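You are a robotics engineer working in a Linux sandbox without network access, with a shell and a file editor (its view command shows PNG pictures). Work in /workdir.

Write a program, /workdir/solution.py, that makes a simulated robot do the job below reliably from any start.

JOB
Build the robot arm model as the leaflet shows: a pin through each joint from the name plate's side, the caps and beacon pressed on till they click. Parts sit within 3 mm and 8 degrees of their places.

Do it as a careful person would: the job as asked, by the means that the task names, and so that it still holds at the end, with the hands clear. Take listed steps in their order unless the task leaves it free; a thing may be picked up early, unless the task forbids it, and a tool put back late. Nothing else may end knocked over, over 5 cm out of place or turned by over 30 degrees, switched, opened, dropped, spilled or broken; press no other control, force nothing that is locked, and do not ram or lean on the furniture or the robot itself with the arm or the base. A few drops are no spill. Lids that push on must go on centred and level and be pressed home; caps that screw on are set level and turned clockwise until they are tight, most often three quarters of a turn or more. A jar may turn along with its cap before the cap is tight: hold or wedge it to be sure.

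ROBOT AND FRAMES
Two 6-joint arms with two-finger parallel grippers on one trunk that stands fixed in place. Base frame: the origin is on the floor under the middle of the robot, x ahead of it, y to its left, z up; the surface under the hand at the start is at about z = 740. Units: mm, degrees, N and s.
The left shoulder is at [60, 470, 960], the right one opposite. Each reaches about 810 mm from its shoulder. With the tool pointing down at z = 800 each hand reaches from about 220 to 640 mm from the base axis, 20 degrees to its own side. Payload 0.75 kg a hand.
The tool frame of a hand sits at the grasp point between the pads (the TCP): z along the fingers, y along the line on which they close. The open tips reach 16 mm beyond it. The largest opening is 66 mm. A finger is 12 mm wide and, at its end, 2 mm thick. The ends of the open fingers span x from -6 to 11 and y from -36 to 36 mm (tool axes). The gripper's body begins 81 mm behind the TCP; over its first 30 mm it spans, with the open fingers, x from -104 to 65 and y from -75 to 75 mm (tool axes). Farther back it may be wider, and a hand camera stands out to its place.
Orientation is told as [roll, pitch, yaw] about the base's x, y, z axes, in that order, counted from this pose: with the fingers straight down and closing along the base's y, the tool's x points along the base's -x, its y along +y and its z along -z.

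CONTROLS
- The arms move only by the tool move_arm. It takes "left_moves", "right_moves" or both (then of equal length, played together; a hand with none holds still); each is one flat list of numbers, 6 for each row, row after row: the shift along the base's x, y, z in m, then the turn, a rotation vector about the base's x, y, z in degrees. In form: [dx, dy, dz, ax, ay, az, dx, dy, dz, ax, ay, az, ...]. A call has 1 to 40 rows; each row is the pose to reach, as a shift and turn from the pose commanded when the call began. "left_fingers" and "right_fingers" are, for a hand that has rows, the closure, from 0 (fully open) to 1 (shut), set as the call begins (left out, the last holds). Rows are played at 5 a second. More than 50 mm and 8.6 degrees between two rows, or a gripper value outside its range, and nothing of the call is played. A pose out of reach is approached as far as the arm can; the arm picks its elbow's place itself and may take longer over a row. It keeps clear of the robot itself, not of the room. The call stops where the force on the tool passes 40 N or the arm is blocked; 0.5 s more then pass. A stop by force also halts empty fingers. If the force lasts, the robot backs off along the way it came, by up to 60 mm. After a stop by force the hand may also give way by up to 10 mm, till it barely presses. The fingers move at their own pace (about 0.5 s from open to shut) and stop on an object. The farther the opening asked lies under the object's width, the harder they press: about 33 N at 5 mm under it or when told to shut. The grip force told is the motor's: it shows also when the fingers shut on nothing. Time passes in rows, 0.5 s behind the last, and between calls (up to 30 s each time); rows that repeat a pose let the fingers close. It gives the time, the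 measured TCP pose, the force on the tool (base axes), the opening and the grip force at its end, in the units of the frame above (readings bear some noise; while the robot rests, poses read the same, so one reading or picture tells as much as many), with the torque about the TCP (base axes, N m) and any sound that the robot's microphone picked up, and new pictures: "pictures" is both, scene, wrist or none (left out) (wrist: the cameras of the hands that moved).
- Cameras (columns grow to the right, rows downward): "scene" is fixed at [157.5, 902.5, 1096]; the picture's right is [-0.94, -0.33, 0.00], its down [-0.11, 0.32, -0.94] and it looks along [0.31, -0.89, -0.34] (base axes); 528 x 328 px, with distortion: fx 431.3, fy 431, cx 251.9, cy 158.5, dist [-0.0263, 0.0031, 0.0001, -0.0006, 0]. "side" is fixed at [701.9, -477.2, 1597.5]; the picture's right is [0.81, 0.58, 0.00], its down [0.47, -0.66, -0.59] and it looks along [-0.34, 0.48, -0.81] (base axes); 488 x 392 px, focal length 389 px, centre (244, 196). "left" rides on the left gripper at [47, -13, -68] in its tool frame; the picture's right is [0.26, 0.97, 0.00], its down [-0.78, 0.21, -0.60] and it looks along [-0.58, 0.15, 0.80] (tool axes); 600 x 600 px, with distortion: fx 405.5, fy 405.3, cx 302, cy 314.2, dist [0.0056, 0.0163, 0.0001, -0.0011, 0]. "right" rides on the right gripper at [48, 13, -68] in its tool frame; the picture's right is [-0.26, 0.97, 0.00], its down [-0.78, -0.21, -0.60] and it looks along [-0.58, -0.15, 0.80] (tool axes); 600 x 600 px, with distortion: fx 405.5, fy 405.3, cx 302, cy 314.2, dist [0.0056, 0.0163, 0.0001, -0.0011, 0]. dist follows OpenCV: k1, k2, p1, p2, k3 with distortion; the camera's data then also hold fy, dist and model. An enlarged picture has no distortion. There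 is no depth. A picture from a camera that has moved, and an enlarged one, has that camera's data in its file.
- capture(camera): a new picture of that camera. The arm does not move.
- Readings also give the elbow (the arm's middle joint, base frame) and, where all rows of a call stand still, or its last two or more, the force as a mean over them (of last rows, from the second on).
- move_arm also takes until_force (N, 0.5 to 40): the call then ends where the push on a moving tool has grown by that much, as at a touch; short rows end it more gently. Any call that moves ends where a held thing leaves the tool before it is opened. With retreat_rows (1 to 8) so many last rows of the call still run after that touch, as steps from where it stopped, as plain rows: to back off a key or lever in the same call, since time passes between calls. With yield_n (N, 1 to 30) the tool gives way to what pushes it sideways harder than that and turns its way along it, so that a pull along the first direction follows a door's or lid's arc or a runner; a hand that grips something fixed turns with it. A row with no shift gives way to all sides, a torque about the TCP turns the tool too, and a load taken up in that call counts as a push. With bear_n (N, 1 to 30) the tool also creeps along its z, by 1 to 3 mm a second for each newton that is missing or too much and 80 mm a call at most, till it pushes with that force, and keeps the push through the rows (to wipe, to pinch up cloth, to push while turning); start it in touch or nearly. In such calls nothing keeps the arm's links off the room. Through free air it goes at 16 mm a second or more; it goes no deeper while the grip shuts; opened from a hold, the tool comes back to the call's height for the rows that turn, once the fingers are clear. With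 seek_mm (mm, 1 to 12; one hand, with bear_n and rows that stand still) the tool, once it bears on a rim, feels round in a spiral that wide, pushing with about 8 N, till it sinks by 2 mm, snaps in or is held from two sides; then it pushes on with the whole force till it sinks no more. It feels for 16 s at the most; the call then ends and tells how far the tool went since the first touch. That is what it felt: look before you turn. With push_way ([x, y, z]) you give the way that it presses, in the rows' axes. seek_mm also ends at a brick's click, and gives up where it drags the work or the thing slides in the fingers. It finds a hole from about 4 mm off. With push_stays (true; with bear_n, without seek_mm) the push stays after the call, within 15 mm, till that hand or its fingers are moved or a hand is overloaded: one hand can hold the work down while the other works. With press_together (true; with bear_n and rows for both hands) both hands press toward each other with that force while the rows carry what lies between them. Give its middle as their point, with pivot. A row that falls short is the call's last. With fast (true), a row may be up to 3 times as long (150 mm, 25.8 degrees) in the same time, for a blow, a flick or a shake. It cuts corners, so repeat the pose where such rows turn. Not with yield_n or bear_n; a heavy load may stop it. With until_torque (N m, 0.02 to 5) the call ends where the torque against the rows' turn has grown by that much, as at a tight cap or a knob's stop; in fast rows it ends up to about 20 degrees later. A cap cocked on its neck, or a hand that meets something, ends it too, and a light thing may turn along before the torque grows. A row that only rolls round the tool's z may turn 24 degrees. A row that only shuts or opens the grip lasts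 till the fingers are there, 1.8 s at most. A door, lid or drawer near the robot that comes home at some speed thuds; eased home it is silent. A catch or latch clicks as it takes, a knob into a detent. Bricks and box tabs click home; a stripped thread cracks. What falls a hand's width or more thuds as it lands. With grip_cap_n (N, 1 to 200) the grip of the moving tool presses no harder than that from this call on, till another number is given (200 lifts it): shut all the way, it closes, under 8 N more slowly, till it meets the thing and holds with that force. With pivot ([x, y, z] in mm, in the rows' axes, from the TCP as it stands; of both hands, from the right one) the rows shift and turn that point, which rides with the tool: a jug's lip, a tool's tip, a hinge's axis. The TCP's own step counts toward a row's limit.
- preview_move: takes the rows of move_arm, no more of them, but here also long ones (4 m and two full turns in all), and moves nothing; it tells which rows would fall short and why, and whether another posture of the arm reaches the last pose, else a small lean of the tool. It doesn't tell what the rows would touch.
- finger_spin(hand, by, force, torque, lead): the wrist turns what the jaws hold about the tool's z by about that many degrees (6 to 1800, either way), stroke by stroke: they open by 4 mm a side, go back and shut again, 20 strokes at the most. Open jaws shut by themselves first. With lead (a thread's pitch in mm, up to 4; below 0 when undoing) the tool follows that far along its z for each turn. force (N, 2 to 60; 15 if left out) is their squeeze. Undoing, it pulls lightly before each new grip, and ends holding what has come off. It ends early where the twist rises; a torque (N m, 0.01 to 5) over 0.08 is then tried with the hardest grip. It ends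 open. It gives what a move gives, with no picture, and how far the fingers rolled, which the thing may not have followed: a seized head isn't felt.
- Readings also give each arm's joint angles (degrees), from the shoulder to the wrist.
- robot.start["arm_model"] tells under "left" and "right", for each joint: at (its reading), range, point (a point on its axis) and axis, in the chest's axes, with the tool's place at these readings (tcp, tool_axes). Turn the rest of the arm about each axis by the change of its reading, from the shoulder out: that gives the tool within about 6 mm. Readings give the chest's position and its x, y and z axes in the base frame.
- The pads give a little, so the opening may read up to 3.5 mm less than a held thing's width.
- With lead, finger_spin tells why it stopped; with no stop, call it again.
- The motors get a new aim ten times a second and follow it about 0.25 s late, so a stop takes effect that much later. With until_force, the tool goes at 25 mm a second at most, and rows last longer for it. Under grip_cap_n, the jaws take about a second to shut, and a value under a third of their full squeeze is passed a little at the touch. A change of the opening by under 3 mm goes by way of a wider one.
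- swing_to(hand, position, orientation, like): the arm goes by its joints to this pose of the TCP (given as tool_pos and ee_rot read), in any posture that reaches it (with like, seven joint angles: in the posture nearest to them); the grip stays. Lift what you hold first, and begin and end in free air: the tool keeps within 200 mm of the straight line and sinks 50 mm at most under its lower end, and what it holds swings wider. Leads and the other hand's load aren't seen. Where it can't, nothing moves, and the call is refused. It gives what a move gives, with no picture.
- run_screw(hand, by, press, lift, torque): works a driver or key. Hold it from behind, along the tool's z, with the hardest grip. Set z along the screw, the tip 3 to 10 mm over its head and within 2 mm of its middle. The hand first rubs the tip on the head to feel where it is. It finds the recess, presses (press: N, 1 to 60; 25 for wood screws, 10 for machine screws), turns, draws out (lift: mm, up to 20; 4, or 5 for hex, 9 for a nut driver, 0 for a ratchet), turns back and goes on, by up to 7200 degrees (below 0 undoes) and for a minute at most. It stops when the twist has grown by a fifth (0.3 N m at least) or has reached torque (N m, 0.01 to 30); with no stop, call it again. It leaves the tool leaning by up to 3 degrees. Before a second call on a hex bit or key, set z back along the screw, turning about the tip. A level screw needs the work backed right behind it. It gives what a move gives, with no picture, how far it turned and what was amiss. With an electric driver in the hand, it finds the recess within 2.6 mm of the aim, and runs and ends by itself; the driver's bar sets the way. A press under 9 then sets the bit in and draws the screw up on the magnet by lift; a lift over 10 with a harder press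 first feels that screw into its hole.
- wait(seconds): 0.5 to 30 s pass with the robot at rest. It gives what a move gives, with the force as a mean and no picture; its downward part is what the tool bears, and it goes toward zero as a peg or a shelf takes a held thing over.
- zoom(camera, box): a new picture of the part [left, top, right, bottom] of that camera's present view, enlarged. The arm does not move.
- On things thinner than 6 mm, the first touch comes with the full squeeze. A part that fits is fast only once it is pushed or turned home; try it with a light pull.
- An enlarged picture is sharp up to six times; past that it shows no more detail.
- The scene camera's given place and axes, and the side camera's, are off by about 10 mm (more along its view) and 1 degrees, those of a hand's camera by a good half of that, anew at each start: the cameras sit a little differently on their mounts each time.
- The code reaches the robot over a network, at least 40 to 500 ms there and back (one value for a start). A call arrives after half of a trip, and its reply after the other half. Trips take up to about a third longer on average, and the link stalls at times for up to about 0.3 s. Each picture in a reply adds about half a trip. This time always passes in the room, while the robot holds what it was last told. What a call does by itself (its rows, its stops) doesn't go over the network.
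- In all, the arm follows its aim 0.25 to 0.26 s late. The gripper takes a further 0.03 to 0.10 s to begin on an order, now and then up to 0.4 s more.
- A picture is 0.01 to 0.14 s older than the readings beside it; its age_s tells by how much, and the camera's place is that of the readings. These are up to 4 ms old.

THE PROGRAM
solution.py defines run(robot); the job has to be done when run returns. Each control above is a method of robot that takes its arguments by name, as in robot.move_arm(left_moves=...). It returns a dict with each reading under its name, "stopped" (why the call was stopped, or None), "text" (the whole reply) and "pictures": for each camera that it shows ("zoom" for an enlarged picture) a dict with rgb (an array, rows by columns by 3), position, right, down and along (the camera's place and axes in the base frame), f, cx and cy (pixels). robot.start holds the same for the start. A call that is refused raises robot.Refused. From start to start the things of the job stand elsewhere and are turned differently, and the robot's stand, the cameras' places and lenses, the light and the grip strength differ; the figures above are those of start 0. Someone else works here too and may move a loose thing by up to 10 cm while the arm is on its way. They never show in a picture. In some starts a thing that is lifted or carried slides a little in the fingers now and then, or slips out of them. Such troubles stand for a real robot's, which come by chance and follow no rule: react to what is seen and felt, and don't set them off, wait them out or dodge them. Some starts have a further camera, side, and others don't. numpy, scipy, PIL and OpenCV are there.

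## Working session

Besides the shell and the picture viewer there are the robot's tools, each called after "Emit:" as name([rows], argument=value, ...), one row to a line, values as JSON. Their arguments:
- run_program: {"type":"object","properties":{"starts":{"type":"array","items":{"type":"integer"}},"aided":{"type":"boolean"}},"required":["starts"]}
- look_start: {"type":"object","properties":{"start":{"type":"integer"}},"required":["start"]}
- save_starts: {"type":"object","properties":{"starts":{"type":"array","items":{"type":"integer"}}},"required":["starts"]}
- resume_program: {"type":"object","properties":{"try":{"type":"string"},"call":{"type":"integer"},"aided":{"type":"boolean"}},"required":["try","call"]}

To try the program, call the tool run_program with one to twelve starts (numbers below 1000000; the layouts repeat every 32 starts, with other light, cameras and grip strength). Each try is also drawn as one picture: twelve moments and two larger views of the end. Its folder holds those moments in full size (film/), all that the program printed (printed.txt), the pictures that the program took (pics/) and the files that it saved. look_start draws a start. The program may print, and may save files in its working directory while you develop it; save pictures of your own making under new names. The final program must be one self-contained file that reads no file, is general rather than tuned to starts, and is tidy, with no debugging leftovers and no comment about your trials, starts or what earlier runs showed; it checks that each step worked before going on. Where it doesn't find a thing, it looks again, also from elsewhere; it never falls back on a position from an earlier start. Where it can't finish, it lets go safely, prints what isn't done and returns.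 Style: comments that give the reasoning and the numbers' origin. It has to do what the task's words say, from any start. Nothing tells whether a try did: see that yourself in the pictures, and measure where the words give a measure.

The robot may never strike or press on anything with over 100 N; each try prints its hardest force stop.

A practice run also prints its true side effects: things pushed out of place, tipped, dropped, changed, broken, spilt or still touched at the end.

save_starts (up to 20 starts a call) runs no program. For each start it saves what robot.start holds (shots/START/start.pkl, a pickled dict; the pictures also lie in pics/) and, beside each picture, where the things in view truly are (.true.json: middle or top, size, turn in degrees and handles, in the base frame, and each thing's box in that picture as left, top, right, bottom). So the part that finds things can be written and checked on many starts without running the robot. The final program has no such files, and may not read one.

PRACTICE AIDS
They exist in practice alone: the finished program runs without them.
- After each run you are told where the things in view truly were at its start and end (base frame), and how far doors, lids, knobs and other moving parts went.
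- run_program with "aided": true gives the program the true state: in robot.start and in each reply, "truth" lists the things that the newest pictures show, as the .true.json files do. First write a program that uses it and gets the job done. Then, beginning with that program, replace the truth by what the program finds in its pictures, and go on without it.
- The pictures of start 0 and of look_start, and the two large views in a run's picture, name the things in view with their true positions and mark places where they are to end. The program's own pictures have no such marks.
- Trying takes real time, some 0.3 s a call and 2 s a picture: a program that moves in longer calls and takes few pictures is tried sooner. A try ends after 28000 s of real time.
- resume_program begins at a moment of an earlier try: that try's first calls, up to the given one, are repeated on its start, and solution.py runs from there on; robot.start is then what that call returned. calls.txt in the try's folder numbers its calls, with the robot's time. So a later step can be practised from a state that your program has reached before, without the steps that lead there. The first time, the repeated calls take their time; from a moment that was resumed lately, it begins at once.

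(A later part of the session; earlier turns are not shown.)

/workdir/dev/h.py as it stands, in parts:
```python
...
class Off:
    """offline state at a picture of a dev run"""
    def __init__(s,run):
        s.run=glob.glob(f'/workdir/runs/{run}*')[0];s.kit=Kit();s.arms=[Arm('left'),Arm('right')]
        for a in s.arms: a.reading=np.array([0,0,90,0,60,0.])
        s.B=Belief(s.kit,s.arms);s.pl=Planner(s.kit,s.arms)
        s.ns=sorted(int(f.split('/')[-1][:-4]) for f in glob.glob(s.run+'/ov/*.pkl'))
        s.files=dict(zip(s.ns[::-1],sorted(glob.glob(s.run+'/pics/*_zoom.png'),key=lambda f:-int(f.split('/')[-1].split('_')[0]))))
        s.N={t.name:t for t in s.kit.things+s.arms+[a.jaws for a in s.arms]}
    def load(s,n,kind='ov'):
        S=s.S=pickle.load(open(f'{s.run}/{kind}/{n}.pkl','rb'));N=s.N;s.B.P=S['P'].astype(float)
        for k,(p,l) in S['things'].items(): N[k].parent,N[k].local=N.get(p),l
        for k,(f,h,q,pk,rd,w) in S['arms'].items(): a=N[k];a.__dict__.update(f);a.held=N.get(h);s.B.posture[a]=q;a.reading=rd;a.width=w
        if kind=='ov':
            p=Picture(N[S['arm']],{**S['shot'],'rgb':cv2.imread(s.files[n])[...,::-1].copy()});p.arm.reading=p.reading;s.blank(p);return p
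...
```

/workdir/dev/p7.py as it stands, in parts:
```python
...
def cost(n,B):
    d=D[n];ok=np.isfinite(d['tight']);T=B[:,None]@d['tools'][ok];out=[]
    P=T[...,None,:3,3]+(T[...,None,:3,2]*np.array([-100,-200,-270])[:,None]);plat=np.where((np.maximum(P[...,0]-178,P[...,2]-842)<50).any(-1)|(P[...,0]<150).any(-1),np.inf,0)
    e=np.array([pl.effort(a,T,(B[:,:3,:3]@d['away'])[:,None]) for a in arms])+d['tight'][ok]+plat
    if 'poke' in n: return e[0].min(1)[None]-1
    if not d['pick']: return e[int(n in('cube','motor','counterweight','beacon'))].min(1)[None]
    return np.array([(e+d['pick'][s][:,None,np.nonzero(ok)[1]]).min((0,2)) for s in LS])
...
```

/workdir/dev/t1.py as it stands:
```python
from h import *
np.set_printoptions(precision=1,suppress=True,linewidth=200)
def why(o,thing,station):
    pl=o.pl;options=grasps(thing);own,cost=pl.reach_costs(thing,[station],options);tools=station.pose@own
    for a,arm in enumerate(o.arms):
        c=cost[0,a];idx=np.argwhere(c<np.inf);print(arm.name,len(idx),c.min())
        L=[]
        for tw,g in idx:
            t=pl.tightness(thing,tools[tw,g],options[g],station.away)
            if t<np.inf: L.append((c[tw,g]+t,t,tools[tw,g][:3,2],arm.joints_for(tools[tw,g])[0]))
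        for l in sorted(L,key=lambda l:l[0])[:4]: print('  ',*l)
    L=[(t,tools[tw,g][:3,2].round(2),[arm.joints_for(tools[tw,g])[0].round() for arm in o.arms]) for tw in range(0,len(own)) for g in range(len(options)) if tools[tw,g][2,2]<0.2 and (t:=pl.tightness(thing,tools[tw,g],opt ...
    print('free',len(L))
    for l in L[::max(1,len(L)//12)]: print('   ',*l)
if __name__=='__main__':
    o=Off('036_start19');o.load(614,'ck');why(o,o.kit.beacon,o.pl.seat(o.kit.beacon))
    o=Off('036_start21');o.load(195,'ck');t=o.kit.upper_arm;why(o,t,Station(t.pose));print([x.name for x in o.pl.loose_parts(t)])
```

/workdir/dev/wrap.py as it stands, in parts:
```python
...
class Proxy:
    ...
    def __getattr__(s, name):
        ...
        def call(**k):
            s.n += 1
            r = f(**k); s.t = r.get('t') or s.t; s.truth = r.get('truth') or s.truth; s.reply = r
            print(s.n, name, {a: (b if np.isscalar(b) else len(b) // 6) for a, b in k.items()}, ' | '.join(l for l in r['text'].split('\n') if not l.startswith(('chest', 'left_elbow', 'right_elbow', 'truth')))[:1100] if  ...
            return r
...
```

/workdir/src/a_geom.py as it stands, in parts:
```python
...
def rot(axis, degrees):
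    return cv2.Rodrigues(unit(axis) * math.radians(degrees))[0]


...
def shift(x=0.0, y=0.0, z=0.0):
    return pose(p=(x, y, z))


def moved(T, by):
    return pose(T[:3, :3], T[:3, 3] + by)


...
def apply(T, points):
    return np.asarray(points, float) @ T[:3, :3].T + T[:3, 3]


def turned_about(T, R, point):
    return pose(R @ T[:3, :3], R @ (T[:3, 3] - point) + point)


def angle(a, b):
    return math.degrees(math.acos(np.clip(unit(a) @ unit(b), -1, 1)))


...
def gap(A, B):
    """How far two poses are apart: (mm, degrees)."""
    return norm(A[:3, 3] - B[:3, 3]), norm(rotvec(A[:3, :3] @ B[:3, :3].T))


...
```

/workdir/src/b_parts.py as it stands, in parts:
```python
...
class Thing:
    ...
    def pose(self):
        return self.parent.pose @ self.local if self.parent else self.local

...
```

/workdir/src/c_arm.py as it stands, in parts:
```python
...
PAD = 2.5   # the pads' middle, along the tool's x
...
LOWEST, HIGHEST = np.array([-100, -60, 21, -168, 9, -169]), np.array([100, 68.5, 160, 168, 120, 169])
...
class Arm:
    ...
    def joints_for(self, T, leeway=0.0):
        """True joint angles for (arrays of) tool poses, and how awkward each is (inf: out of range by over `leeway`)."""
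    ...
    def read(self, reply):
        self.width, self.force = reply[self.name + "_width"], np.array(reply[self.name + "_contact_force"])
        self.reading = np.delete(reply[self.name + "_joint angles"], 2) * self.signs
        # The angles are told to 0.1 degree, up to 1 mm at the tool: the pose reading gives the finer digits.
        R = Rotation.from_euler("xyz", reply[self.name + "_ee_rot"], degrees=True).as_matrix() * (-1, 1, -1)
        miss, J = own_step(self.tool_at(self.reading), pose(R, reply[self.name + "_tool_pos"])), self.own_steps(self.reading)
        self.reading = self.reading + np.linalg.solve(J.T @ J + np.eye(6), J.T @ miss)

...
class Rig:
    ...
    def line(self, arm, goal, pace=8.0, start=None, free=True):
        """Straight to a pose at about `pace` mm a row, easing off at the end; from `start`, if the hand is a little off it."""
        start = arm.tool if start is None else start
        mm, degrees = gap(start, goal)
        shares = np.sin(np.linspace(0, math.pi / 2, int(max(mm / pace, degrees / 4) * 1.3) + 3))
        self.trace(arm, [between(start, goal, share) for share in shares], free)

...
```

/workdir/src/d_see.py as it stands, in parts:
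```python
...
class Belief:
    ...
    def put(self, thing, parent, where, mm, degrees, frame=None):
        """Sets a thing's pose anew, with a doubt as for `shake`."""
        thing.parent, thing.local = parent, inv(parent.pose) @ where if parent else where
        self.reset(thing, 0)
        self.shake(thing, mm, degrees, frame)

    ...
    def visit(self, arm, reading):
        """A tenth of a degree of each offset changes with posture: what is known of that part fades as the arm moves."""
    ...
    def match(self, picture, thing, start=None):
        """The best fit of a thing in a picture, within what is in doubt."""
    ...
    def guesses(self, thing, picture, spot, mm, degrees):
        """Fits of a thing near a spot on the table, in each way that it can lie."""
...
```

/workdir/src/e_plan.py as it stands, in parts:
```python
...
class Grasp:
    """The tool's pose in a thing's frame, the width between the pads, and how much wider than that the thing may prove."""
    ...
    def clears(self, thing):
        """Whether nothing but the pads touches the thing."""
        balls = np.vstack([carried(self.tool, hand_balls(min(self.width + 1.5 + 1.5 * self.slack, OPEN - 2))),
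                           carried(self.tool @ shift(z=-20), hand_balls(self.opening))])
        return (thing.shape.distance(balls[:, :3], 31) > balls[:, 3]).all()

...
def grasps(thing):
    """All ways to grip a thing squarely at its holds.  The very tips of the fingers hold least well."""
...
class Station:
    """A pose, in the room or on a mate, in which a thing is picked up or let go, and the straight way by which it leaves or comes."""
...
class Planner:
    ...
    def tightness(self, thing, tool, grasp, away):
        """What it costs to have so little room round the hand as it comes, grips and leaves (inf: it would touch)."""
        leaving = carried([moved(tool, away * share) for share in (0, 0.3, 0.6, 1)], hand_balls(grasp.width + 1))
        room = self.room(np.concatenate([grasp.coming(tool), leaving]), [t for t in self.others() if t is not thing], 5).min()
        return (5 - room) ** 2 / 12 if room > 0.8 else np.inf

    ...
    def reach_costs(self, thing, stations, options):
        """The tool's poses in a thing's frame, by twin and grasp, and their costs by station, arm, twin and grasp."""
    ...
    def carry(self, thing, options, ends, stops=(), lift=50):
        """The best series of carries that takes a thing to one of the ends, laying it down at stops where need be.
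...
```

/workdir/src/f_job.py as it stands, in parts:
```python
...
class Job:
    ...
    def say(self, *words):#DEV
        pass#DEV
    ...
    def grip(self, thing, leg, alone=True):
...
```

```bash
cd /workdir/dev; grep -n "def sheet" -A6 h.py | cut -c1-200; cat > t8.py <<'EOF'
from h import *
import re
for run in sys.argv[1:]:
    o=Off(run);L=open(o.run+'/log.txt').read();n0=int(re.findall(r'(\d+) \d+s grip beacon',L)[-1]);last=None;out=[]
    snaps=[int(l.split()[0]) for l in open(o.run+'/replies.txt') if 'heard' in l and int(l.split()[0])>n0]
    for n in o.ns:
        if n0<n<n0+60:
            tr=pickle.load(open(f'{o.run}/ov/{n}.pkl','rb'))['truth'];b=[x for x in tr if 'beacon' in x['name']];B=[x for x in tr if 'model base' in x['name']]
            if b and B:
                v=(rot(Z,-B[0]['yaw'])@(np.array(b[0]['centre'])-B[0]['centre'])).round(1).tolist(),b[0].get('tilt')
                if v!=last and v[0][2]<20: out.append(f'{n}:{v[0]} {v[1]}');last=v
    print(run,'snap',snaps,'press',[int(x) for x in re.findall(r'(\d+) \d+s press ',L)][:7],' '.join(out))
EOF
python t8.py 039_start23 039_start24 039_start25 039_start27 039_start35 039_start36 036_start12 036_start18 034_start2
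```

```text
6:def sheet(ims,out='/workdir/pics/l1.png',cols=3,size=None):
7-    if size: ims=[cv2.resize(i,(size,size),interpolation=cv2.INTER_AREA) for i in ims]
8-    ims=ims+[ims[0]*0]*(-len(ims)%cols);cv2.imwrite(out,np.vstack([np.hstack(ims[i:i+cols]) for i in range(0,len(ims),cols)])[...,::-1])
9-def overlay(B,p,things):
10-    im=p.rgb.copy()
11-    for t in things:
12-        if t.known and B.share_shown(p,t)>0:
039_start23 snap [] press [630, 631, 632, 633, 634, 635, 663] 
039_start24 snap [720] press [723, 724, 725, 726, 727, 728] 
039_start25 snap [666] press [666] 
039_start27 snap [803] press [803] 
039_start35 snap [693, 713] press [661, 662, 663, 664, 713] 
039_start36 snap [676] press [679, 680, 681, 682, 683, 684] 
036_start12 snap [684] press [687, 688, 689, 690, 691, 692] 
036_start18 snap [687] press [690, 691, 692, 693, 694, 695] 
034_start2 snap [671] press [674, 675, 676, 677, 678, 679] 
```

```bash
cd /workdir; grep -v "   look" runs/039_start35/log.txt | awk '$1>=625 && $1<=720' | grep -v "sits [^b]" | cut -c1-150 | tr '\n' '|'; grep -E "^(66[0-7]|693) " runs/039_start35/replies.txt | sed 's/| left_tool_pos.*right_contact/ /; s/right_joint ang[^|]*//' | cut -c1-420; sed -i "s/if name != 'zoom' else ''/if name != 'zoom' else r['text'][:200].replace('\\\\n',' ') * ('heard' in r['text'] or s.n % 200 == 28)/" dev/wrap.py; grep -c "s.n % 200" dev/wrap.py; ls runs/039_start23/ck | sort -n | tr '\n' ' '
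```

```text
628 1505s grip beacon [ 1.2  1.  -1.2 -0.2  0.1  0.1] 18.5|633 1531s stray beacon 35 [ 0.7  0.2 -1.6  3.8  6.4  0.8]|633 1531s at [ 0.8 -0.7 20.9] [-0.3  4.4 -0. ] [ 0.1 -1.1  2.5]|636 1535s at [-2.4  0.6 15.8] [-0.9 -1.7 -0. ] [-2.6 -8.9  1.4]|639 1539s at [-0.   0.3 13.8] [-0.6 -0.8 -0. ] [ 1.3  9.6 -2.4]|642 1548s at [-3.6 -0.4  9. ] [-2.4 -1.  -0. ] [-0.5 -3.4  6.3]|642 1548s STUCK|645 1552s at [-0.7 -0.1 23.2] [-3.6 -4.8 -0. ] [ 0.   0.2 -3.9]|648 1557s stray beacon 36 [ 0.8  0.9 -1.4  6.9  3.5 -1.6]|648 1557s at [ 0.2  0.7 13.6] [6.4 3.5 0. ] [ 2.3  9.5 -4.5]|651 1565s at [-5.   1.2  8.5] [-1.2 -0.1 -0. ] [-3.  -8.4  6.2]|651 1565s STUCK|654 1570s at [-0.2  0.4 22.5] [-0.4 -0.7 -0. ] [ 2.9  7.7 -4. ]|657 1574s at [ 0.1  0.1 13.6] [-0.7 -0.3 -0. ] [0.7 1.8 2.1]|659 1583s stray base 20 [-4.5  3.3 -0.  -0.  -0.  -0.2]|660 1583s stray base 30 [ 2.  -1.4 -0.1  0.   0.   1. ]|660 1583s at [-0.2 -1.8  1.2] [-1.3 -0.6 -0. ] [-0.1 -0.2  3.2]|661 1587s press 8 [-3.2 -9.6  8.8] 0|662 1589s press 14 [ -3.7 -12.   11.9] 0|663 1592s press 19 [-2.8 -9.8 13.6] 0|664 1594s press 24 [-4.2 -9.7 17. ] 1|667 1597s TROUBLE the right arm was stopped: stopped in row 2 (right hand): the force on the tool passed its limit at 40 N (the readings are from afte|667 1597s CHECKPOINT beacon shaken cpu 178|668 1601s locate base|684 1649s CHECKPOINT beacon cpu 184|684 1649s plan beacon [2.6] [('left', 20, 40, 40)]|692 1686s grip beacon [0.1 0.4 0.2 0.1 0.3 0.1] 18.7|696 1698s stray base 19 [-5.3 -3.   0.4  0.1 -0.1  0.8]|697 1698s at [ 6.2  4.6 22.4] [-2.3 -0.5 -0. ] [-2.   2.8  2.1]|700 1702s at [-0.2  0.5 13.8] [1.4 0.1 0. ] [-0.5  0.6  2.4]|703 1710s at [3.6 4.8 9.1] [ 1.6 -0.4  0. ] [-3.5  6.7 12.3]|703 1710s STUCK|706 1714s at [ 0.9  1.2 21.4] [ 1.2 -0.2  0. ] [ 2.9 -4.5 -5.5]|709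 1718s at [ 0.3  0.3 13.3] [1.2 0.2 0. ] [-1.8  3.4  3.6]|712 1726s at [0.4 0.2 1.4] [-0.  0. -0.] [-2.8  4.6  3.9]|713 1730s press 8 [-3.9  9.1 11.2] 1|718 1738s sits beacon [ 0.  -0.1  0.2 -0.5 -0.2 -0. ]|718 1738s CHECKPOINT name plate cpu 207|718 1738s plan name plate [2.2] [('right', 60, 39, 40)]|660 zoom {'camera': 'left', 'box': 0} 
661 move_arm {'right_moves': 7} t: 1587.3  _force: [-3.2, -9.6, 8.8] | right_torque: [-0.2, 0.02, -0.15] | right_width: 18.5 | right_grip_force: 33.1 | | right joints allow a turn about the tool's z of: [80.0, -270.0]
662 move_arm {'right_moves': 6} t: 1589.4  _force: [-3.7, -12.0, 11.9] | right_torque: [-0.07, 0.15, 0.03] | right_width: 18.5 | right_grip_force: 33.2 | | right joints allow a turn about the tool's z of: [80.0, -270.0]
663 move_arm {'right_moves': 6} t: 1591.5  _force: [-2.8, -9.8, 13.6] | right_torque: [-0.12, 0.07, -0.03] | right_width: 18.5 | right_grip_force: 33.1 | | right joints allow a turn about the tool's z of: [80.0, -270.0]
664 move_arm {'right_moves': 6} t: 1593.7  _force: [-4.2, -9.7, 17.0] | right_torque: [-0.02, 0.14, 0.03] | right_width: 18.5 | right_grip_force: 33.0 | | right joints allow a turn about the tool's z of: [80.0, -270.0] | heard: snap
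665 move_arm {'right_moves': 4, 'right_fingers': 0.6666666666666667} t: 1594.8  _force: [-1.1, -0.9, 2.1] | right_torque: [0.04, -0.03, -0.02] | right_width: 32.7 | right_grip_force: 0.0 | | right joints allow a turn about the tool's z of: [80.0, -270.0] | stops so far: 1, the hardest at 40 N | stopped in row 2 (right hand): the force on the tool passed its limit at 40 N (the readings are from after the stop); the co
666 swing_to {'hand': 'left', 'position': 0, 'orientation': 0, 'like': 1} t: 1596.0  _force: [0.3, 1.5, -0.2] | right_torque: [0.02, -0.05, 0.01] | right_width: 32.7 | right_grip_force: 0.1 | | stops so far: 1, the hardest at 40 N
667 swing_to {'hand': 'right', 'position': 0, 'orientation': 0, 'like': 1} t: 1597.1  _force: [-0.6, -1.5, -0.6] | right_torque: [-0.05, -0.07, -0.01] | right_width: 32.7 | right_grip_force: 0.0 | | stops so far: 1, the hardest at 40 N
693 move_arm {'left_moves': 12} t: 1689.7  _force: [1.0, 1.2, 0.8] | right_torque: [0.02, -0.07, 0.0] | right_width: 65.9 | right_grip_force: 0.1 | | left joints allow a turn about the tool's z of: [270.0, -70.0] | heard: pop | stops so far: 1, the hardest at 40 N
1
40.pkl 63.pkl 93.pkl 116.pkl 131.pkl 156.pkl 179.pkl 224.pkl 253.pkl 284.pkl 294.pkl 323.pkl 361.pkl 395.pkl 407.pkl 430.pkl 465.pkl 494.pkl 528.pkl 538.pkl 573.pkl 611.pkl 640.pkl 656.pkl 669.pkl 684.pkl 697.pkl 709.pkl 721.pkl 733.pkl 744.pkl 757.pkl 
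```

View /workdir/pics/l1.png

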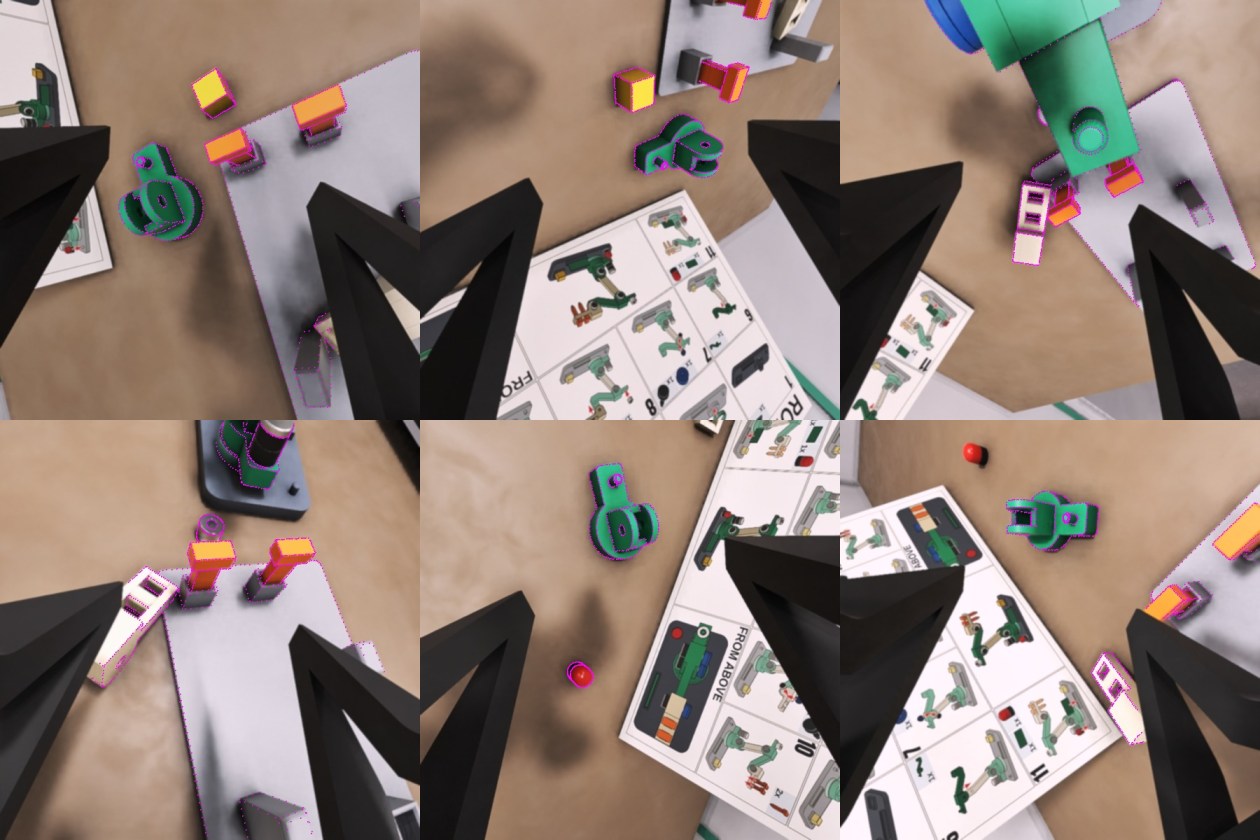

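```bash
cd /workdir; dev/go 039_start23 611 0 635 >/dev/null; grep -v "   look" runs/039_start24/log.txt | awk '$1>=322 && $1<=352' | cut -c1-130 | tr '\n' '|'; echo; echo; grep -v "   look" runs/039_start27/log.txt | awk '$1>=412 && $1<=600' | grep -v sits | cut -c1-110 | sed 's/  */ /g; s/ [0-9]*s / /' | tr '\n' '|'
```

```text
330 635s pinched 45.9|330 635s pressed shoulder cap 1|333 640s CHECKPOINT forearm cpu 72|333 640s plan forearm [1.4] [('left', 26.8, 9, 0)]|341 658s grip forearm [ 0.7 -0.5 -0.8  0.2  0.3  0.2] 26.1|346 676s stray upper arm 32 [-1.5  0.7  4.6 -2.7 -1.2  0.1]|346 676s at [10.5 -2.  37.7] [  3.  -15.7   0. ] [-2.2  2.9 -0.3]|346 676s TROUBLE the left arm cannot go straight there|346 676s CHECKPOINT forearm shaken cpu 73|346 676s TROUBLE the left arm cannot go straight there|346 676s CHECKPOINT forearm shaken cpu 73|346 676s locate base|

413 grip counterweight [-3. -0.5 2.1 -0.1 -0.4 0.3] 18.9|418 at [ 1.9 -1.9 28.2] [-0.3 -3.1 0. ] [-2.7 -2.9 -0.6]|421 at [-0.6 1.4 19. ] [-0.1 -0.3 0. ] [6.3 9.2 0.2]|424 at [-0.1 0.2 8.5] [-0.4 0.9 -0. ] [1.4 1.8 2.4]|427 at [0.2 0.2 0.5] [-0. 1.5 -0. ] [ 2. 2.8 -1.6]|432 CHECKPOINT gripper head cpu 95|432 plan gripper head [0.5] [('left', 26.8, 5, 21)]|439 grip gripper head [ 0.1 0.5 -0.3 0.1 -0.2 -0.5] 26.1|444 at [ 4.2 -1.6 52.1] [-0.2 -2.8 -0.4] [-1.6 2.3 0.2]|447 at [ 0.8 -0.1 39. ] [ 0. -1.4 0.1] [-8. 12. -2.3]|450 at [-6.7 0.5 31.2] [ 0. -6.9 0.2] [-2.6 2.9 1.6]|450 STUCK|453 at [ 6.1 0.1 44.8] [ -0.4 -10.1 0.3] [-3.4 4. 0.1]|453 TROUBLE the left arm cannot go straight there|453 CHECKPOINT gripper head shaken cpu 100|453 TROUBLE the left arm cannot go straight there|453 CHECKPOINT gripper head shaken cpu 100|453 locate base|466 CHECKPOINT gripper head cpu 104|466 plan gripper head [inf, inf, 6.6] [('left',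 27.1, 0, 47), ('right', 26.8, 51, 58)]|475 grip gripper head [ 0.6 0.5 0. -0.3 0.1 -0. ] 25.4|483 at [-1.6 -0.2 58. ] [0.3 4.1 0.4] [ 4.5 2.7 -1.8]|486 stray gripper head 24 [-3. -1.6 -0.5 -0. -2.6 0.9]|486 at [-1.3 -3. 39.2] [-0.4 -2.6 0.9] [-4.7 -3.2 0.2]|489 at [ 0.2 0.8 39.1] [ 0. -0.2 -0.2] [0.2 1.2 1.2]|492 at [ 0.1 0.9 28.3] [ 0.1 -1.1 -0.3] [1.4 0.3 2.1]|495 at [-7.1 0.5 28. ] [ 0.4 -5.7 -0.1] [1.1 0. 4.5]|495 STUCK|498 at [-3.1 -1.8 57.4] [-0.9 3.5 0.1] [-0.8 -0.1 -5. ]|501 stray gripper head 23 [ 2.1 0.6 -5.9 -0.4 -7.3 -0. ]|501 at [ 3.8 -0.6 34.8] [-0.7 -6.9 -0.1] [-2.5 -3.1 0.7]|504 at [ 1.3 0.8 38.9] [ 0.2 -0.4 -0.3] [0.2 0.7 1.9]|507 at [ 0.1 0.5 27.5] [ 0.4 -0.5 -0.1] [-1.6 0.2 2.6]|510 at [-8.5 0.3 27.3] [ 0.2 -6.3 0.1] [-1.1 -2. 6. ]|510 STUCK|513 at [ 1.8 0.6 54.7] [-0. 0.1 -0.5] [ 0.6 0.2 -3.7]|516 stray gripper head 25 [ 0.1 -0.5 -6.7 0.5 -7.6 0.7]|516 at [ 2.9 -0.2 33.8] [ 0.5 -7.5 0.5] [0.8 0.5 2.6]|519 at [ 0.2 0.6 38.3] [-0. 0.2 -0.2] [0.7 1.1 1.9]|522 at [-0.9 0.8 27.7] [ 0. 0. -0.4] [-2.9 -3.5 0.6]|525 at [-9.6 2.1 26.3] [ 0.8 -5.2 -1.2] [-2.2 -2. 3.2]|525 STUCK|528 at [ 1.2 0.2 54.7] [ 0.4 -0.2 -0.5] [ 0.7 -0.1 -5.3]|531 stray gripper head 27 [ 0.9 -0.4 -7.3 -0.5 -7.6 0.3]|531 at [ 4. -1.1 33.7] [-0.3 -7.6 0.5] [ 0.4 -0.1 2.6]|534 at [ 0. 0.6 39.2] [ 0.2 0.1 -0.1] [0.1 1.4 2.8]|537 at [ 1.4 1.2 23.9] [ 0. -1.6 -0.7] [-4. -1.1 1.1]|540 at [-5. 1.4 23.5] [ 0.4 -7.2 -0.8] [-3.8 -3.2 3.4]|540 STUCK|543 at [ 8.9 -2. 40.8] [ -0.6 -13. 0.1] [-0.1 0.7 -4.2]|546 at [ 0.1 0.6 38.8] [ 0.1 -0.3 -0.2] [0.2 1. 1.5]|549 stray gripper head 25 [-0.4 0.3 4.8 0.3 4.8 -0.2]|549 at [-2.1 2.9 32.9] [ 0.3 5.3 -0.8] [-2.6 -2.4 1.1]|552 at [-5. 0.5 24.9] [ 0.8 -1. 0.1] [-3.7 -2.1 2.8]|555 at [-14.9 1.6 25.4] [ 1. -5.2 0.7] [-4.7 -3.4 5.7]|555 STUCK|558 at [ 0.6 0.4 54.4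] [ 0.4 0.1 -0.6] [-1.2 1.2 -3. ]|558 TROUBLE the gripper head does not go into its seat|558 CHECKPOINT gripper head shaken cpu 130|567 locate base|583 CHECKPOINT gripper head cpu 136|583 locate gripper head|588 found gripper head [514. 8. 760.] [-0. 0. -1.]|588 CHECKPOINT gripper head cpu 138|588 plan gripper head [inf, inf, 5.2] [('right', 26.8, 30, 84), ('left', 26.8, 86, 21)]|595 grip gripper head [ 0.2 0.5 0.5 -0.1 0.4 -0. ] 25.6|
```

Emit:
resume_program(try="039_start23", call=611, aided=true)

```text
start 23: the program ran to its end; ended at 1322 s after 50 calls; force stops 0; side effects: none; picture: runs/040_start23/film.png
truly, at the start (base frame, mm): model base middle [359.0, -51.0, 760.0], turned -40.0 degrees; pale green base ring middle [626.0, 242.0, 745.0], turned -91.0 degrees; green shoulder middle [632.0, 130.0, 769.0], turned 176.0 degrees; model motor middle [583.0, 35.0, 754.0], turned 154.0 degrees; cream upper arm middle [566.0, 411.0, 747.0], turned -56.0 degrees; green forearm middle [379.0, 288.0, 765.0], turned -158.0 degrees; steel counterweight middle [656.0, -380.0, 747.0], turned -178.0 degrees; cream gripper head middle [366.0, 168.0, 753.0], turned -180.0 degrees; orange finger middle [476.0, 128.0, 774.0], turned -88.0 degrees; orange finger middle [529.0, 130.0, 774.0], turned -88.0 degrees; black joint pin middle [383.0, -236.0, 757.0], turned -87.0 degrees; black joint pin middle [385.0, -284.0, 757.0], turned -87.0 degrees; black joint pin middle [387.0, -332.0, 757.0], turned -87.0 degrees; yellow cube middle [532.0, 20.0, 751.0], turned -124.0 degrees; green name plate middle [414.0, -385.0, 761.0], turned 3.0 degrees; blue pin cap middle [440.0, -233.0, 757.0], turned -87.0 degrees
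truly, at the end (base frame, mm): model base middle [365.0, -25.0, 760.0], turned -100.0 degrees; pale green base ring middle [380.0, 8.0, 759.0], turned -6.0 degrees; green shoulder middle [381.0, 22.0, 793.0], turned -98.0 degrees; model motor middle [386.0, 49.0, 795.0], turned 55.0 degrees; cream upper arm middle [381.0, 17.0, 850.0], turned -98.0 degrees; green forearm middle [379.0, 2.0, 895.0], turned -98.0 degrees; steel counterweight middle [387.0, 61.0, 921.0], turned -156.0 degrees; cream gripper head middle [366.0, -84.0, 889.0], turned -98.0 degrees; orange finger middle [365.0, -90.0, 882.0], turned -99.0 degrees; orange finger middle [362.0, -112.0, 880.0], turned -99.0 degrees; black joint pin middle [368.0, -61.0, 887.0], turned -98.0 degrees; black joint pin middle [381.0, 26.0, 896.0], turned -99.0 degrees; black joint pin middle [378.0, 8.0, 803.0], turned -98.0 degrees; yellow cube middle [360.0, -99.0, 765.0], turned 170.0 degrees; green name plate middle [324.0, -44.0, 769.0], turned -100.0 degrees; blue pin cap middle [402.0, 23.0, 896.0], turned -99.0 degrees
                          ^^^^^^^^^^^^^^^^^^^^^^^^^^^^^^
RuntimeError: dev stop
```

```bash
cd /workdir; grep -v "   look" runs/040_start23/log.txt | cut -c1-100 | head -14 | tr '\n' '|'; grep -E "heard|^628" runs/040_start23/replies.txt | cut -c1-300
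```

```text
611 0s CHECKPOINT beacon cpu 1|611 0s plan beacon [3.4] [('right', 20, 39, 40)]|618 1225s grip beacon [-0.3 -0.6  0.4  0.4 -0.4  0.1] 18.5|623 1240s stray beacon 32 [ 0.4 -1.2  0.5 -0.7 -6.7  2. ]|623 1240s at [-0.2 -4.4 25.5] [ 0.8 -1.4 -0. ] [-0.9 -5.6  1.5]|626 1243s at [-1.2 -0.  15.6] [-0.9  1.7  0. ] [ 3.4 12.1 -3.4]|629 1251s at [ 0.4 -0.6  1.5] [-0.9  0.2  0. ] [-1.1 -5.5  3.8]|630 1254s press 8 [ -5.3 -12.3   9.6] 1|635 1260s sits beacon [-0.1 -0.3  0.6 -0.4  0.4  0. ]|635 1260s CHECKPOINT name plate cpu 10|635 1260s plan name plate [1.7] [('right', 60, 35, 35)]|642 1283s grip name plate [-0.1  0.4  0.2  0.1  0.1  0.1] 58.8|647 1302s at [-2.7 -1.3 21.9] [0.4 0.7 0.1] [-1.5 -3.5  1.9]|650 1305s at [-1.7  0.1 14.7] [0.3 0.4 0. ] [-1.  -0.9  2. ]|628 zoom {'camera': 'right', 'box': 0} 1.01 times; it has an f, cx and cy of its own
630 move_arm {'right_moves': 7} t: 1254.1 | left_tool_pos: [405.8, 209.8, 846.9] | left_ee_rot: [-64.6, 12.2, -19.8] | left_contact_force: [-1.5, -0.1, 0.9] | left_torque: [-0.01, 0.03, -0.01] | left_width: 65.6 | left_grip_force: 0.2 | left_joint angles: [12.8, 39.2, 0.0, 99.2, 64.1, 79.6, -35.4] |
```

```bash
cd /workdir; cp dev/s1.py /tmp/s1.bak; cat > dev/s1.py <<'EOF'
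RESUME = None
def script(job):
    b=job.kit.beacon; leg=job.planner.carry(b,grasps(b),[Station(b.pose,22*Z)],lift=22)[0][0]; arm=leg.arm
    job.grip(b,leg); start=arm.tool
    for a,u in itertools.pairwise((0,3,6,9,12,16,20)):
        job.rig.line(arm,moved(start,u*Z),2,moved(start,a*Z),free=False); job.say('tug',u,(arm.tool-start)[:3,3],arm.force,job.px.reply['text'].partition('heard')[2][:10])
EOF
dev/go 039_start23 656 0 635 >/dev/null; cp /tmp/s1.bak dev/s1.py; dev/mo 039_start27 4 340 443 444 449 450 485 486 494 495 500 501 509 510
```

```text
(no output)
```

Emit:
resume_program(try="039_start23", call=656)

```text
start 23: the program ran to its end; ended at 1351 s after 13 calls; force stops 0; side effects: arm lamp is still touched; picture: runs/041_start23/film.png
truly, at the start (base frame, mm): model base middle [359.0, -51.0, 760.0], turned -40.0 degrees; pale green base ring middle [626.0, 242.0, 745.0], turned -91.0 degrees; green shoulder middle [632.0, 130.0, 769.0], turned 176.0 degrees; model motor middle [583.0, 35.0, 754.0], turned 154.0 degrees; cream upper arm middle [566.0, 411.0, 747.0], turned -56.0 degrees; green forearm middle [379.0, 288.0, 765.0], turned -158.0 degrees; steel counterweight middle [656.0, -380.0, 747.0], turned -178.0 degrees; cream gripper head middle [366.0, 168.0, 753.0], turned -180.0 degrees; orange finger middle [476.0, 128.0, 774.0], turned -88.0 degrees; orange finger middle [529.0, 130.0, 774.0], turned -88.0 degrees; black joint pin middle [383.0, -236.0, 757.0], turned -87.0 degrees; black joint pin middle [385.0, -284.0, 757.0], turned -87.0 degrees; black joint pin middle [387.0, -332.0, 757.0], turned -87.0 degrees; yellow cube middle [532.0, 20.0, 751.0], turned -124.0 degrees; green name plate middle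 [414.0, -385.0, 761.0], turned 3.0 degrees; blue pin cap middle [440.0, -233.0, 757.0], turned -87.0 degrees
truly, at the end (base frame, mm): model base middle [367.0, -11.0, 765.0], turned -101.0 degrees; pale green base ring middle [382.0, 22.0, 765.0], turned -8.0 degrees; green shoulder middle [386.0, 34.0, 799.0], turned -101.0 degrees; model motor middle [391.0, 60.0, 802.0], turned 53.0 degrees; cream upper arm middle [388.0, 26.0, 856.0], turned -101.0 degrees; green forearm middle [388.0, 9.0, 900.0], turned -101.0 degrees; steel counterweight middle [400.0, 66.0, 928.0], turned -158.0 degrees; cream gripper head middle [372.0, -76.0, 891.0], turned -101.0 degrees; orange finger middle [371.0, -82.0, 884.0], turned -101.0 degrees; orange finger middle [367.0, -104.0, 882.0], turned -101.0 degrees; black joint pin middle [375.0, -53.0, 890.0], turned -102.0 degrees; black joint pin middle [391.0, 33.0, 902.0], turned -102.0 degrees; black joint pin middle [383.0, 20.0, 809.0], turned -102.0 degrees; green name plate middle [414.0, -386.0, 761.0], turned 2.0 degrees; blue pin cap middle [395.0, -56.0, 889.0], turned -101.0 degrees; blue pin cap middle [411.0, 29.0, 901.0], turned -103.0 degrees
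```

```bash
cd /workdir; grep -v "   look" runs/041_start23/log.txt | cut -c1-100
```

```text
663 1341s grip beacon [ 0.1 -0.4  0.1 -0.  -0.1  0.1] 18.5
664 1343s tug 3 [-0.9  0.7 -0.1] [ 1.  -1.4 -1.6] 
665 1344s tug 6 [-0.9  1.4  0.1] [ 2.6 -6.7 -3.8] 
666 1346s tug 9 [-1.5  2.7  1. ] [ 3.2 -5.8 -3.9] 
667 1348s tug 12 [-2.4  3.   3.1] [  1.2  -1.1 -10.5] 
668 1349s tug 16 [-1.   2.7  7.7] [  2.1  -4.4 -11.3] 
669 1351s tug 20 [-2.4  2.9  9.2] [  2.4  -2.3 -10.8] 
669 1351s CHECKPOINT end cpu 17
```

View /workdir/pics/m.png

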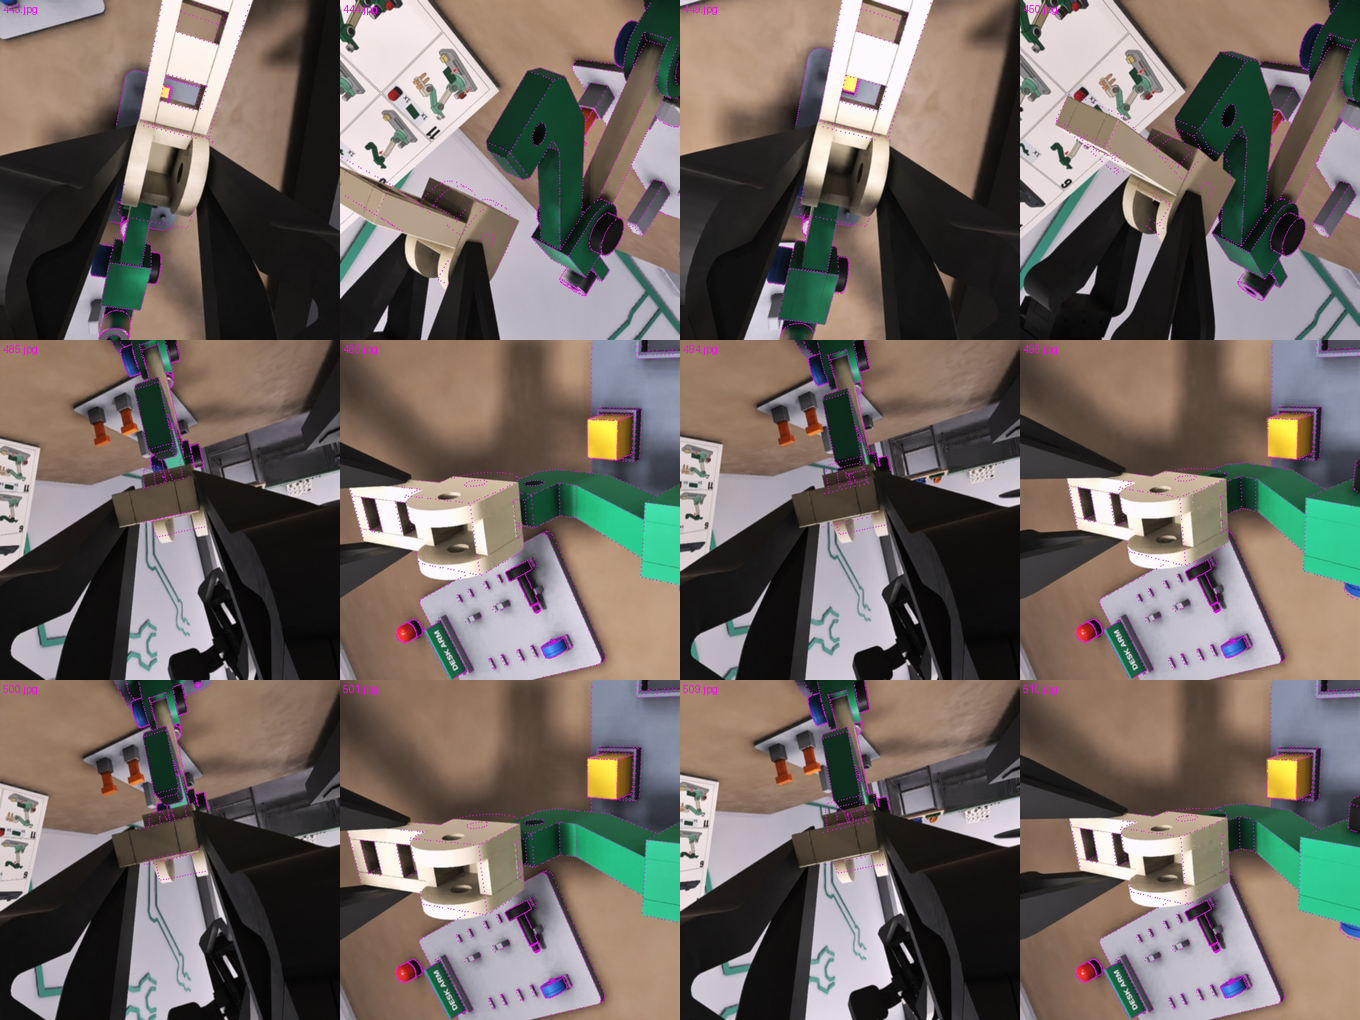

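```bash
cd /workdir; grep "found gripper" runs/03[469]_start*/log.txt | sed 's/runs.//; s/.log.txt:40 [0-9]*s found gripper head//; s/array//g; s/  */ /g' | cut -c1-70 | grep -v "s found" | awk '{printf "%s %s %s%s%s| ",$1,$2,$(NF-2),$(NF-1),$NF}'; echo; awk '$1>=432 && $1<=450' runs/039_start27/log.txt | grep -o "^[0-9]*\|\*grihea:[0-9]*" | tr '\n' ' '; cd dev; cat > t9.py <<'EOF'
from h import *
import re
from multiprocessing import Pool
def ev(run):
    o=Off(run.split('/')[-1]+'');o.run=run;o.ns=sorted(int(f.split('/')[-1][:-4]) for f in glob.glob(run+'/ov/*.pkl'));o.files=dict(zip(o.ns[::-1],sorted(glob.glob(run+'/pics/*_zoom.png'),key=lambda f:-int(f.split('/')[-1].split('_')[0]))))
    L=open(run+'/log.txt').read();out=run[-9:]
    for m in re.findall(r'(\d+) \d+s grip gripper head',L)[:1]:
        for n in [k for k in o.ns if k<int(m)][-2:]:
            p=o.load(n);t=o.kit.head;o.B.visit(p.arm,p.reading);T=t.pose
            o.B.put(t,None,T,3,4);a=o.B.match(p,t).score
            F=T@shift(z=8.5)@pose(rot(X,180))@shift(z=-8.5);o.B.put(t,None,F,3,4);b=o.B.match(p,t).score
            o.B.put(t,None,T,3,4);spot=t.middle
            G=[(f.score,gap(p.pose@f.pose,T)[1]) for f in o.B.guesses(t,p,spot,4,7)]
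            out+=f' {a:.2f}/{b:.2f}/{max([s for s,g in G if g>30],default=0):.2f}'
    return out
with Pool(2) as P: print(' |'.join(x for x in P.map(ev,sorted(glob.glob('/workdir/runs/03[69]_start*'))) if len(x)>10))
EOF
time python t9.py
```

```text
034_start0 54 0.,0.9]))| 034_start10 65 -0.,0.9]))| 034_start2 51 -0.1,1.]))| 034_start3 72 0.,0.9]))| 034_start4 53 -0.,0.9]))| 034_start5 67 0.,0.9]))| 034_start6 70 -0.,0.9]))| 034_start7 55 0.,0.9]))| 034_start8 74 0.,0.9]))| 034_start9 67 ,1.]))| 036_start11 55 -0.,0.9]))| 036_start12 63 -0.,0.9]))| 036_start13 73 -0.,0.9]))| 036_start14 83 -0.,0.9]))| 036_start15 67 ,1.]))| 036_start16 77 0.,0.9]))| 036_start17 65 0.,0.9]))| 036_start18 58 -0.,0.9]))| 036_start19 60 -0.,0.9]))| 036_start20 65 0.,0.9]))| 036_start21 64 -0.,0.9]))| 036_start22 71 -0.,0.9]))| 039_start23 70 -0.,0.9]))| 039_start24 62 -0.,0.9]))| 039_start25 75 0.,0.9]))| 039_start26 58 -0.,0.9]))| 039_start27 62 ,1.]))| 039_start28 65 ([0.,1.,0.]))| 039_start29 72 0.,0.9]))| 039_start30 71 ,1.]))| 039_start31 73 -0.,0.9]))| 039_start35 69 -0.,0.9]))| 039_start36 63 -0.,0.9]))| 039_start51 63 -0.,0.9]))| 
432 432 432 432 435 *grihea:56 437 *grihea:48 439 443 *grihea:49 444 *grihea:20 444 446 *grihea:48 447 *grihea:17 447 449 *grihea:53 450 *grihea:19 450 450 6_start11 0.69/0.55/0.54 0.70/0.52/0.42 |6_start12 0.72/0.49/0.52 0.80/0.59/0.54 |6_start13 0.76/0.45/0.47 0.77/0.46/0.42 |6_start14 0.84/0.50/0.50 0.78/0.38/0.38 |6_start15 0.76/0.58/0.45 0.78/0.51/0.43 |6_start16 0.76/0.45/0.42 0.78/0.47/0.26 |6_start17 0.75/0.58/0.57 0.69/0.46/0.54 |6_start18 0.75/0.53/0.52 0.70/0.45/0.45 |6_start19 0.78/0.37/0.35 0.68/0.26/0.31 |6_start20 0.79/0.51/0.49 0.77/0.46/0.46 |6_start22 0.79/0.58/0.60 0.77/0.58/0.54 |9_start23 0.80/0.61/0.59 0.80/0.57/0.57 |9_start24 0.81/0.59/0.60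 0.85/0.57/0.47 |9_start25 0.78/0.47/0.44 0.75/0.46/0.43 |9_start27 0.63/0.73/0.80 0.53/0.77/0.82 |9_start28 0.75/0.44/0.57 0.82/0.47/0.45 |9_start29 0.78/0.55/0.53 0.75/0.53/0.53 |9_start35 0.80/0.58/0.59 0.75/0.49/0.44 |9_start36 0.77/0.58/0.59 0.75/0.56/0.54 |9_start51 0.86/0.36/0.38 0.77/0.34/0.33
real	0m27.606s
user	0m44.543s
sys	0m0.415s
```

```bash
cd /workdir/dev; cat > t10.py <<'EOF'
from t1 import *
import c_arm
def rough(thing,turns,back):
    up = thing.pose[2, :3];found=[]
    for g in grasps(thing):
      for twin in thing.twins[:2]:
        T=twin@g.tool
        if T[:3,2]@up<-0.3:
          for turn in turns:
            U=turned_about(T, rot(up, turn), apply(T, (PAD, 0, 9)));h=U[:3,2]-up*(up@U[:3,2])
            found.append(Grasp(moved(U,-back*h/0.75),g.width,g.cost+abs(turn)/4,12));found[-1].turn=turn
    return [g for g in found if g.clears(thing)]
for run,n,name in (('039_start26',117,'cube'),('039_start26',152,'cube'),('039_start31',143,'shoulder')):
    o=Off(run);o.load(n,'ck');t=o.N[name];pl=o.pl;st=Station(t.pose);print(run,t.middle)
    for hi,back in ((68.5,0),(69.7,0),(68.5,6),(69.7,6)):
        HIGHEST[1]=hi;options=rough(t,(-44,-33,-22,-11,0,11,22,33,44),back);own,cost=pl.reach_costs(t,[st],options);tools=st.pose@own
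        for a,arm in enumerate(o.arms):
            c=cost[0,a];L=[(c[tw,g]+pl.tightness(t,tools[tw,g],options[g],st.away),options[g].turn,round(angle(tools[tw,g][:3,2],-Z)),arm.joints_for(tools[tw,g])[0].round()) for tw,g in np.argwhere(c<np.inf)]
            print('  ',hi,back,arm.name,len(L),sum(l[0]<np.inf for l in L),*(min(L,key=lambda l:l[0]) if L else ()))
EOF
time python t10.py
```

```text
039_start26 [604.4  34.9 750.2]
   68.5 0 left 676 0 inf -33 57 [ -43.   60.   68.  104.   15. -113.]
   68.5 0 right 0 0
   69.7 0 left 759 0 inf -33 57 [ -43.   60.   68.  104.   15. -113.]
   69.7 0 right 13 8 11.030906677246094 33 51 [ 44.  70.  43. -14.  17.  16.]
   68.5 6 left 778 0 inf -33 57 [ -43.   59.   71.  108.   16. -118.]
   68.5 6 right 26 18 11.024585723876953 33 51 [ 44.  68.  46. -15.  15.  17.]
   69.7 6 left 844 0 inf -33 57 [ -43.   59.   71.  108.   16. -118.]
   69.7 6 right 62 52 7.600764751434326 22 52 [ 47.  70.  44. -42.  21.  53.]
039_start26 [603.9  34.9 750.1]
   68.5 0 left 674 0 inf -33 57 [ -43.   60.   68.  103.   16. -112.]
   68.5 0 right 0 0
   69.7 0 left 754 0 inf -33 57 [ -43.   60.   68.  103.   16. -112.]
   69.7 0 right 13 8 11.117731094360352 33 51 [ 44.  69.  44. -13.  16.  15.]
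   68.5 6 left 775 0 inf -33 57 [ -44.   59.   71.  108.   16. -117.]
   68.5 6 right 22 15 10.337888717651367 33 49 [44. 68. 44. -9. 19. 11.]
   69.7 6 left 845 0 inf -33 57 [ -44.   59.   71.  108.   16. -117.]
   69.7 6 right 57 46 7.600375175476074 22 52 [ 47.  69.  45. -42.  20.  53.]
039_start31 [660.3 -11.9 769.4]
   68.5 0 left 0 0
   68.5 0 right 0 0
   69.7 0 left 0 0
   69.7 0 right 1 1 9.225711822509766 -11 60 [ 39.  69.  46. -62.  12.  68.]
   68.5 6 left 0 0
   68.5 6 right 3 3 7.991457462310791 11 60 [ 32.  68.  48.  72.  15. -80.]
   69.7 6 left 0 0
   69.7 6 right 5 5 7.255861282348633 11 60 [ 32.  69.  47.  70.  16. -78.]
real	1m1.214s
user	0m58.462s
sys	0m0.329s
```

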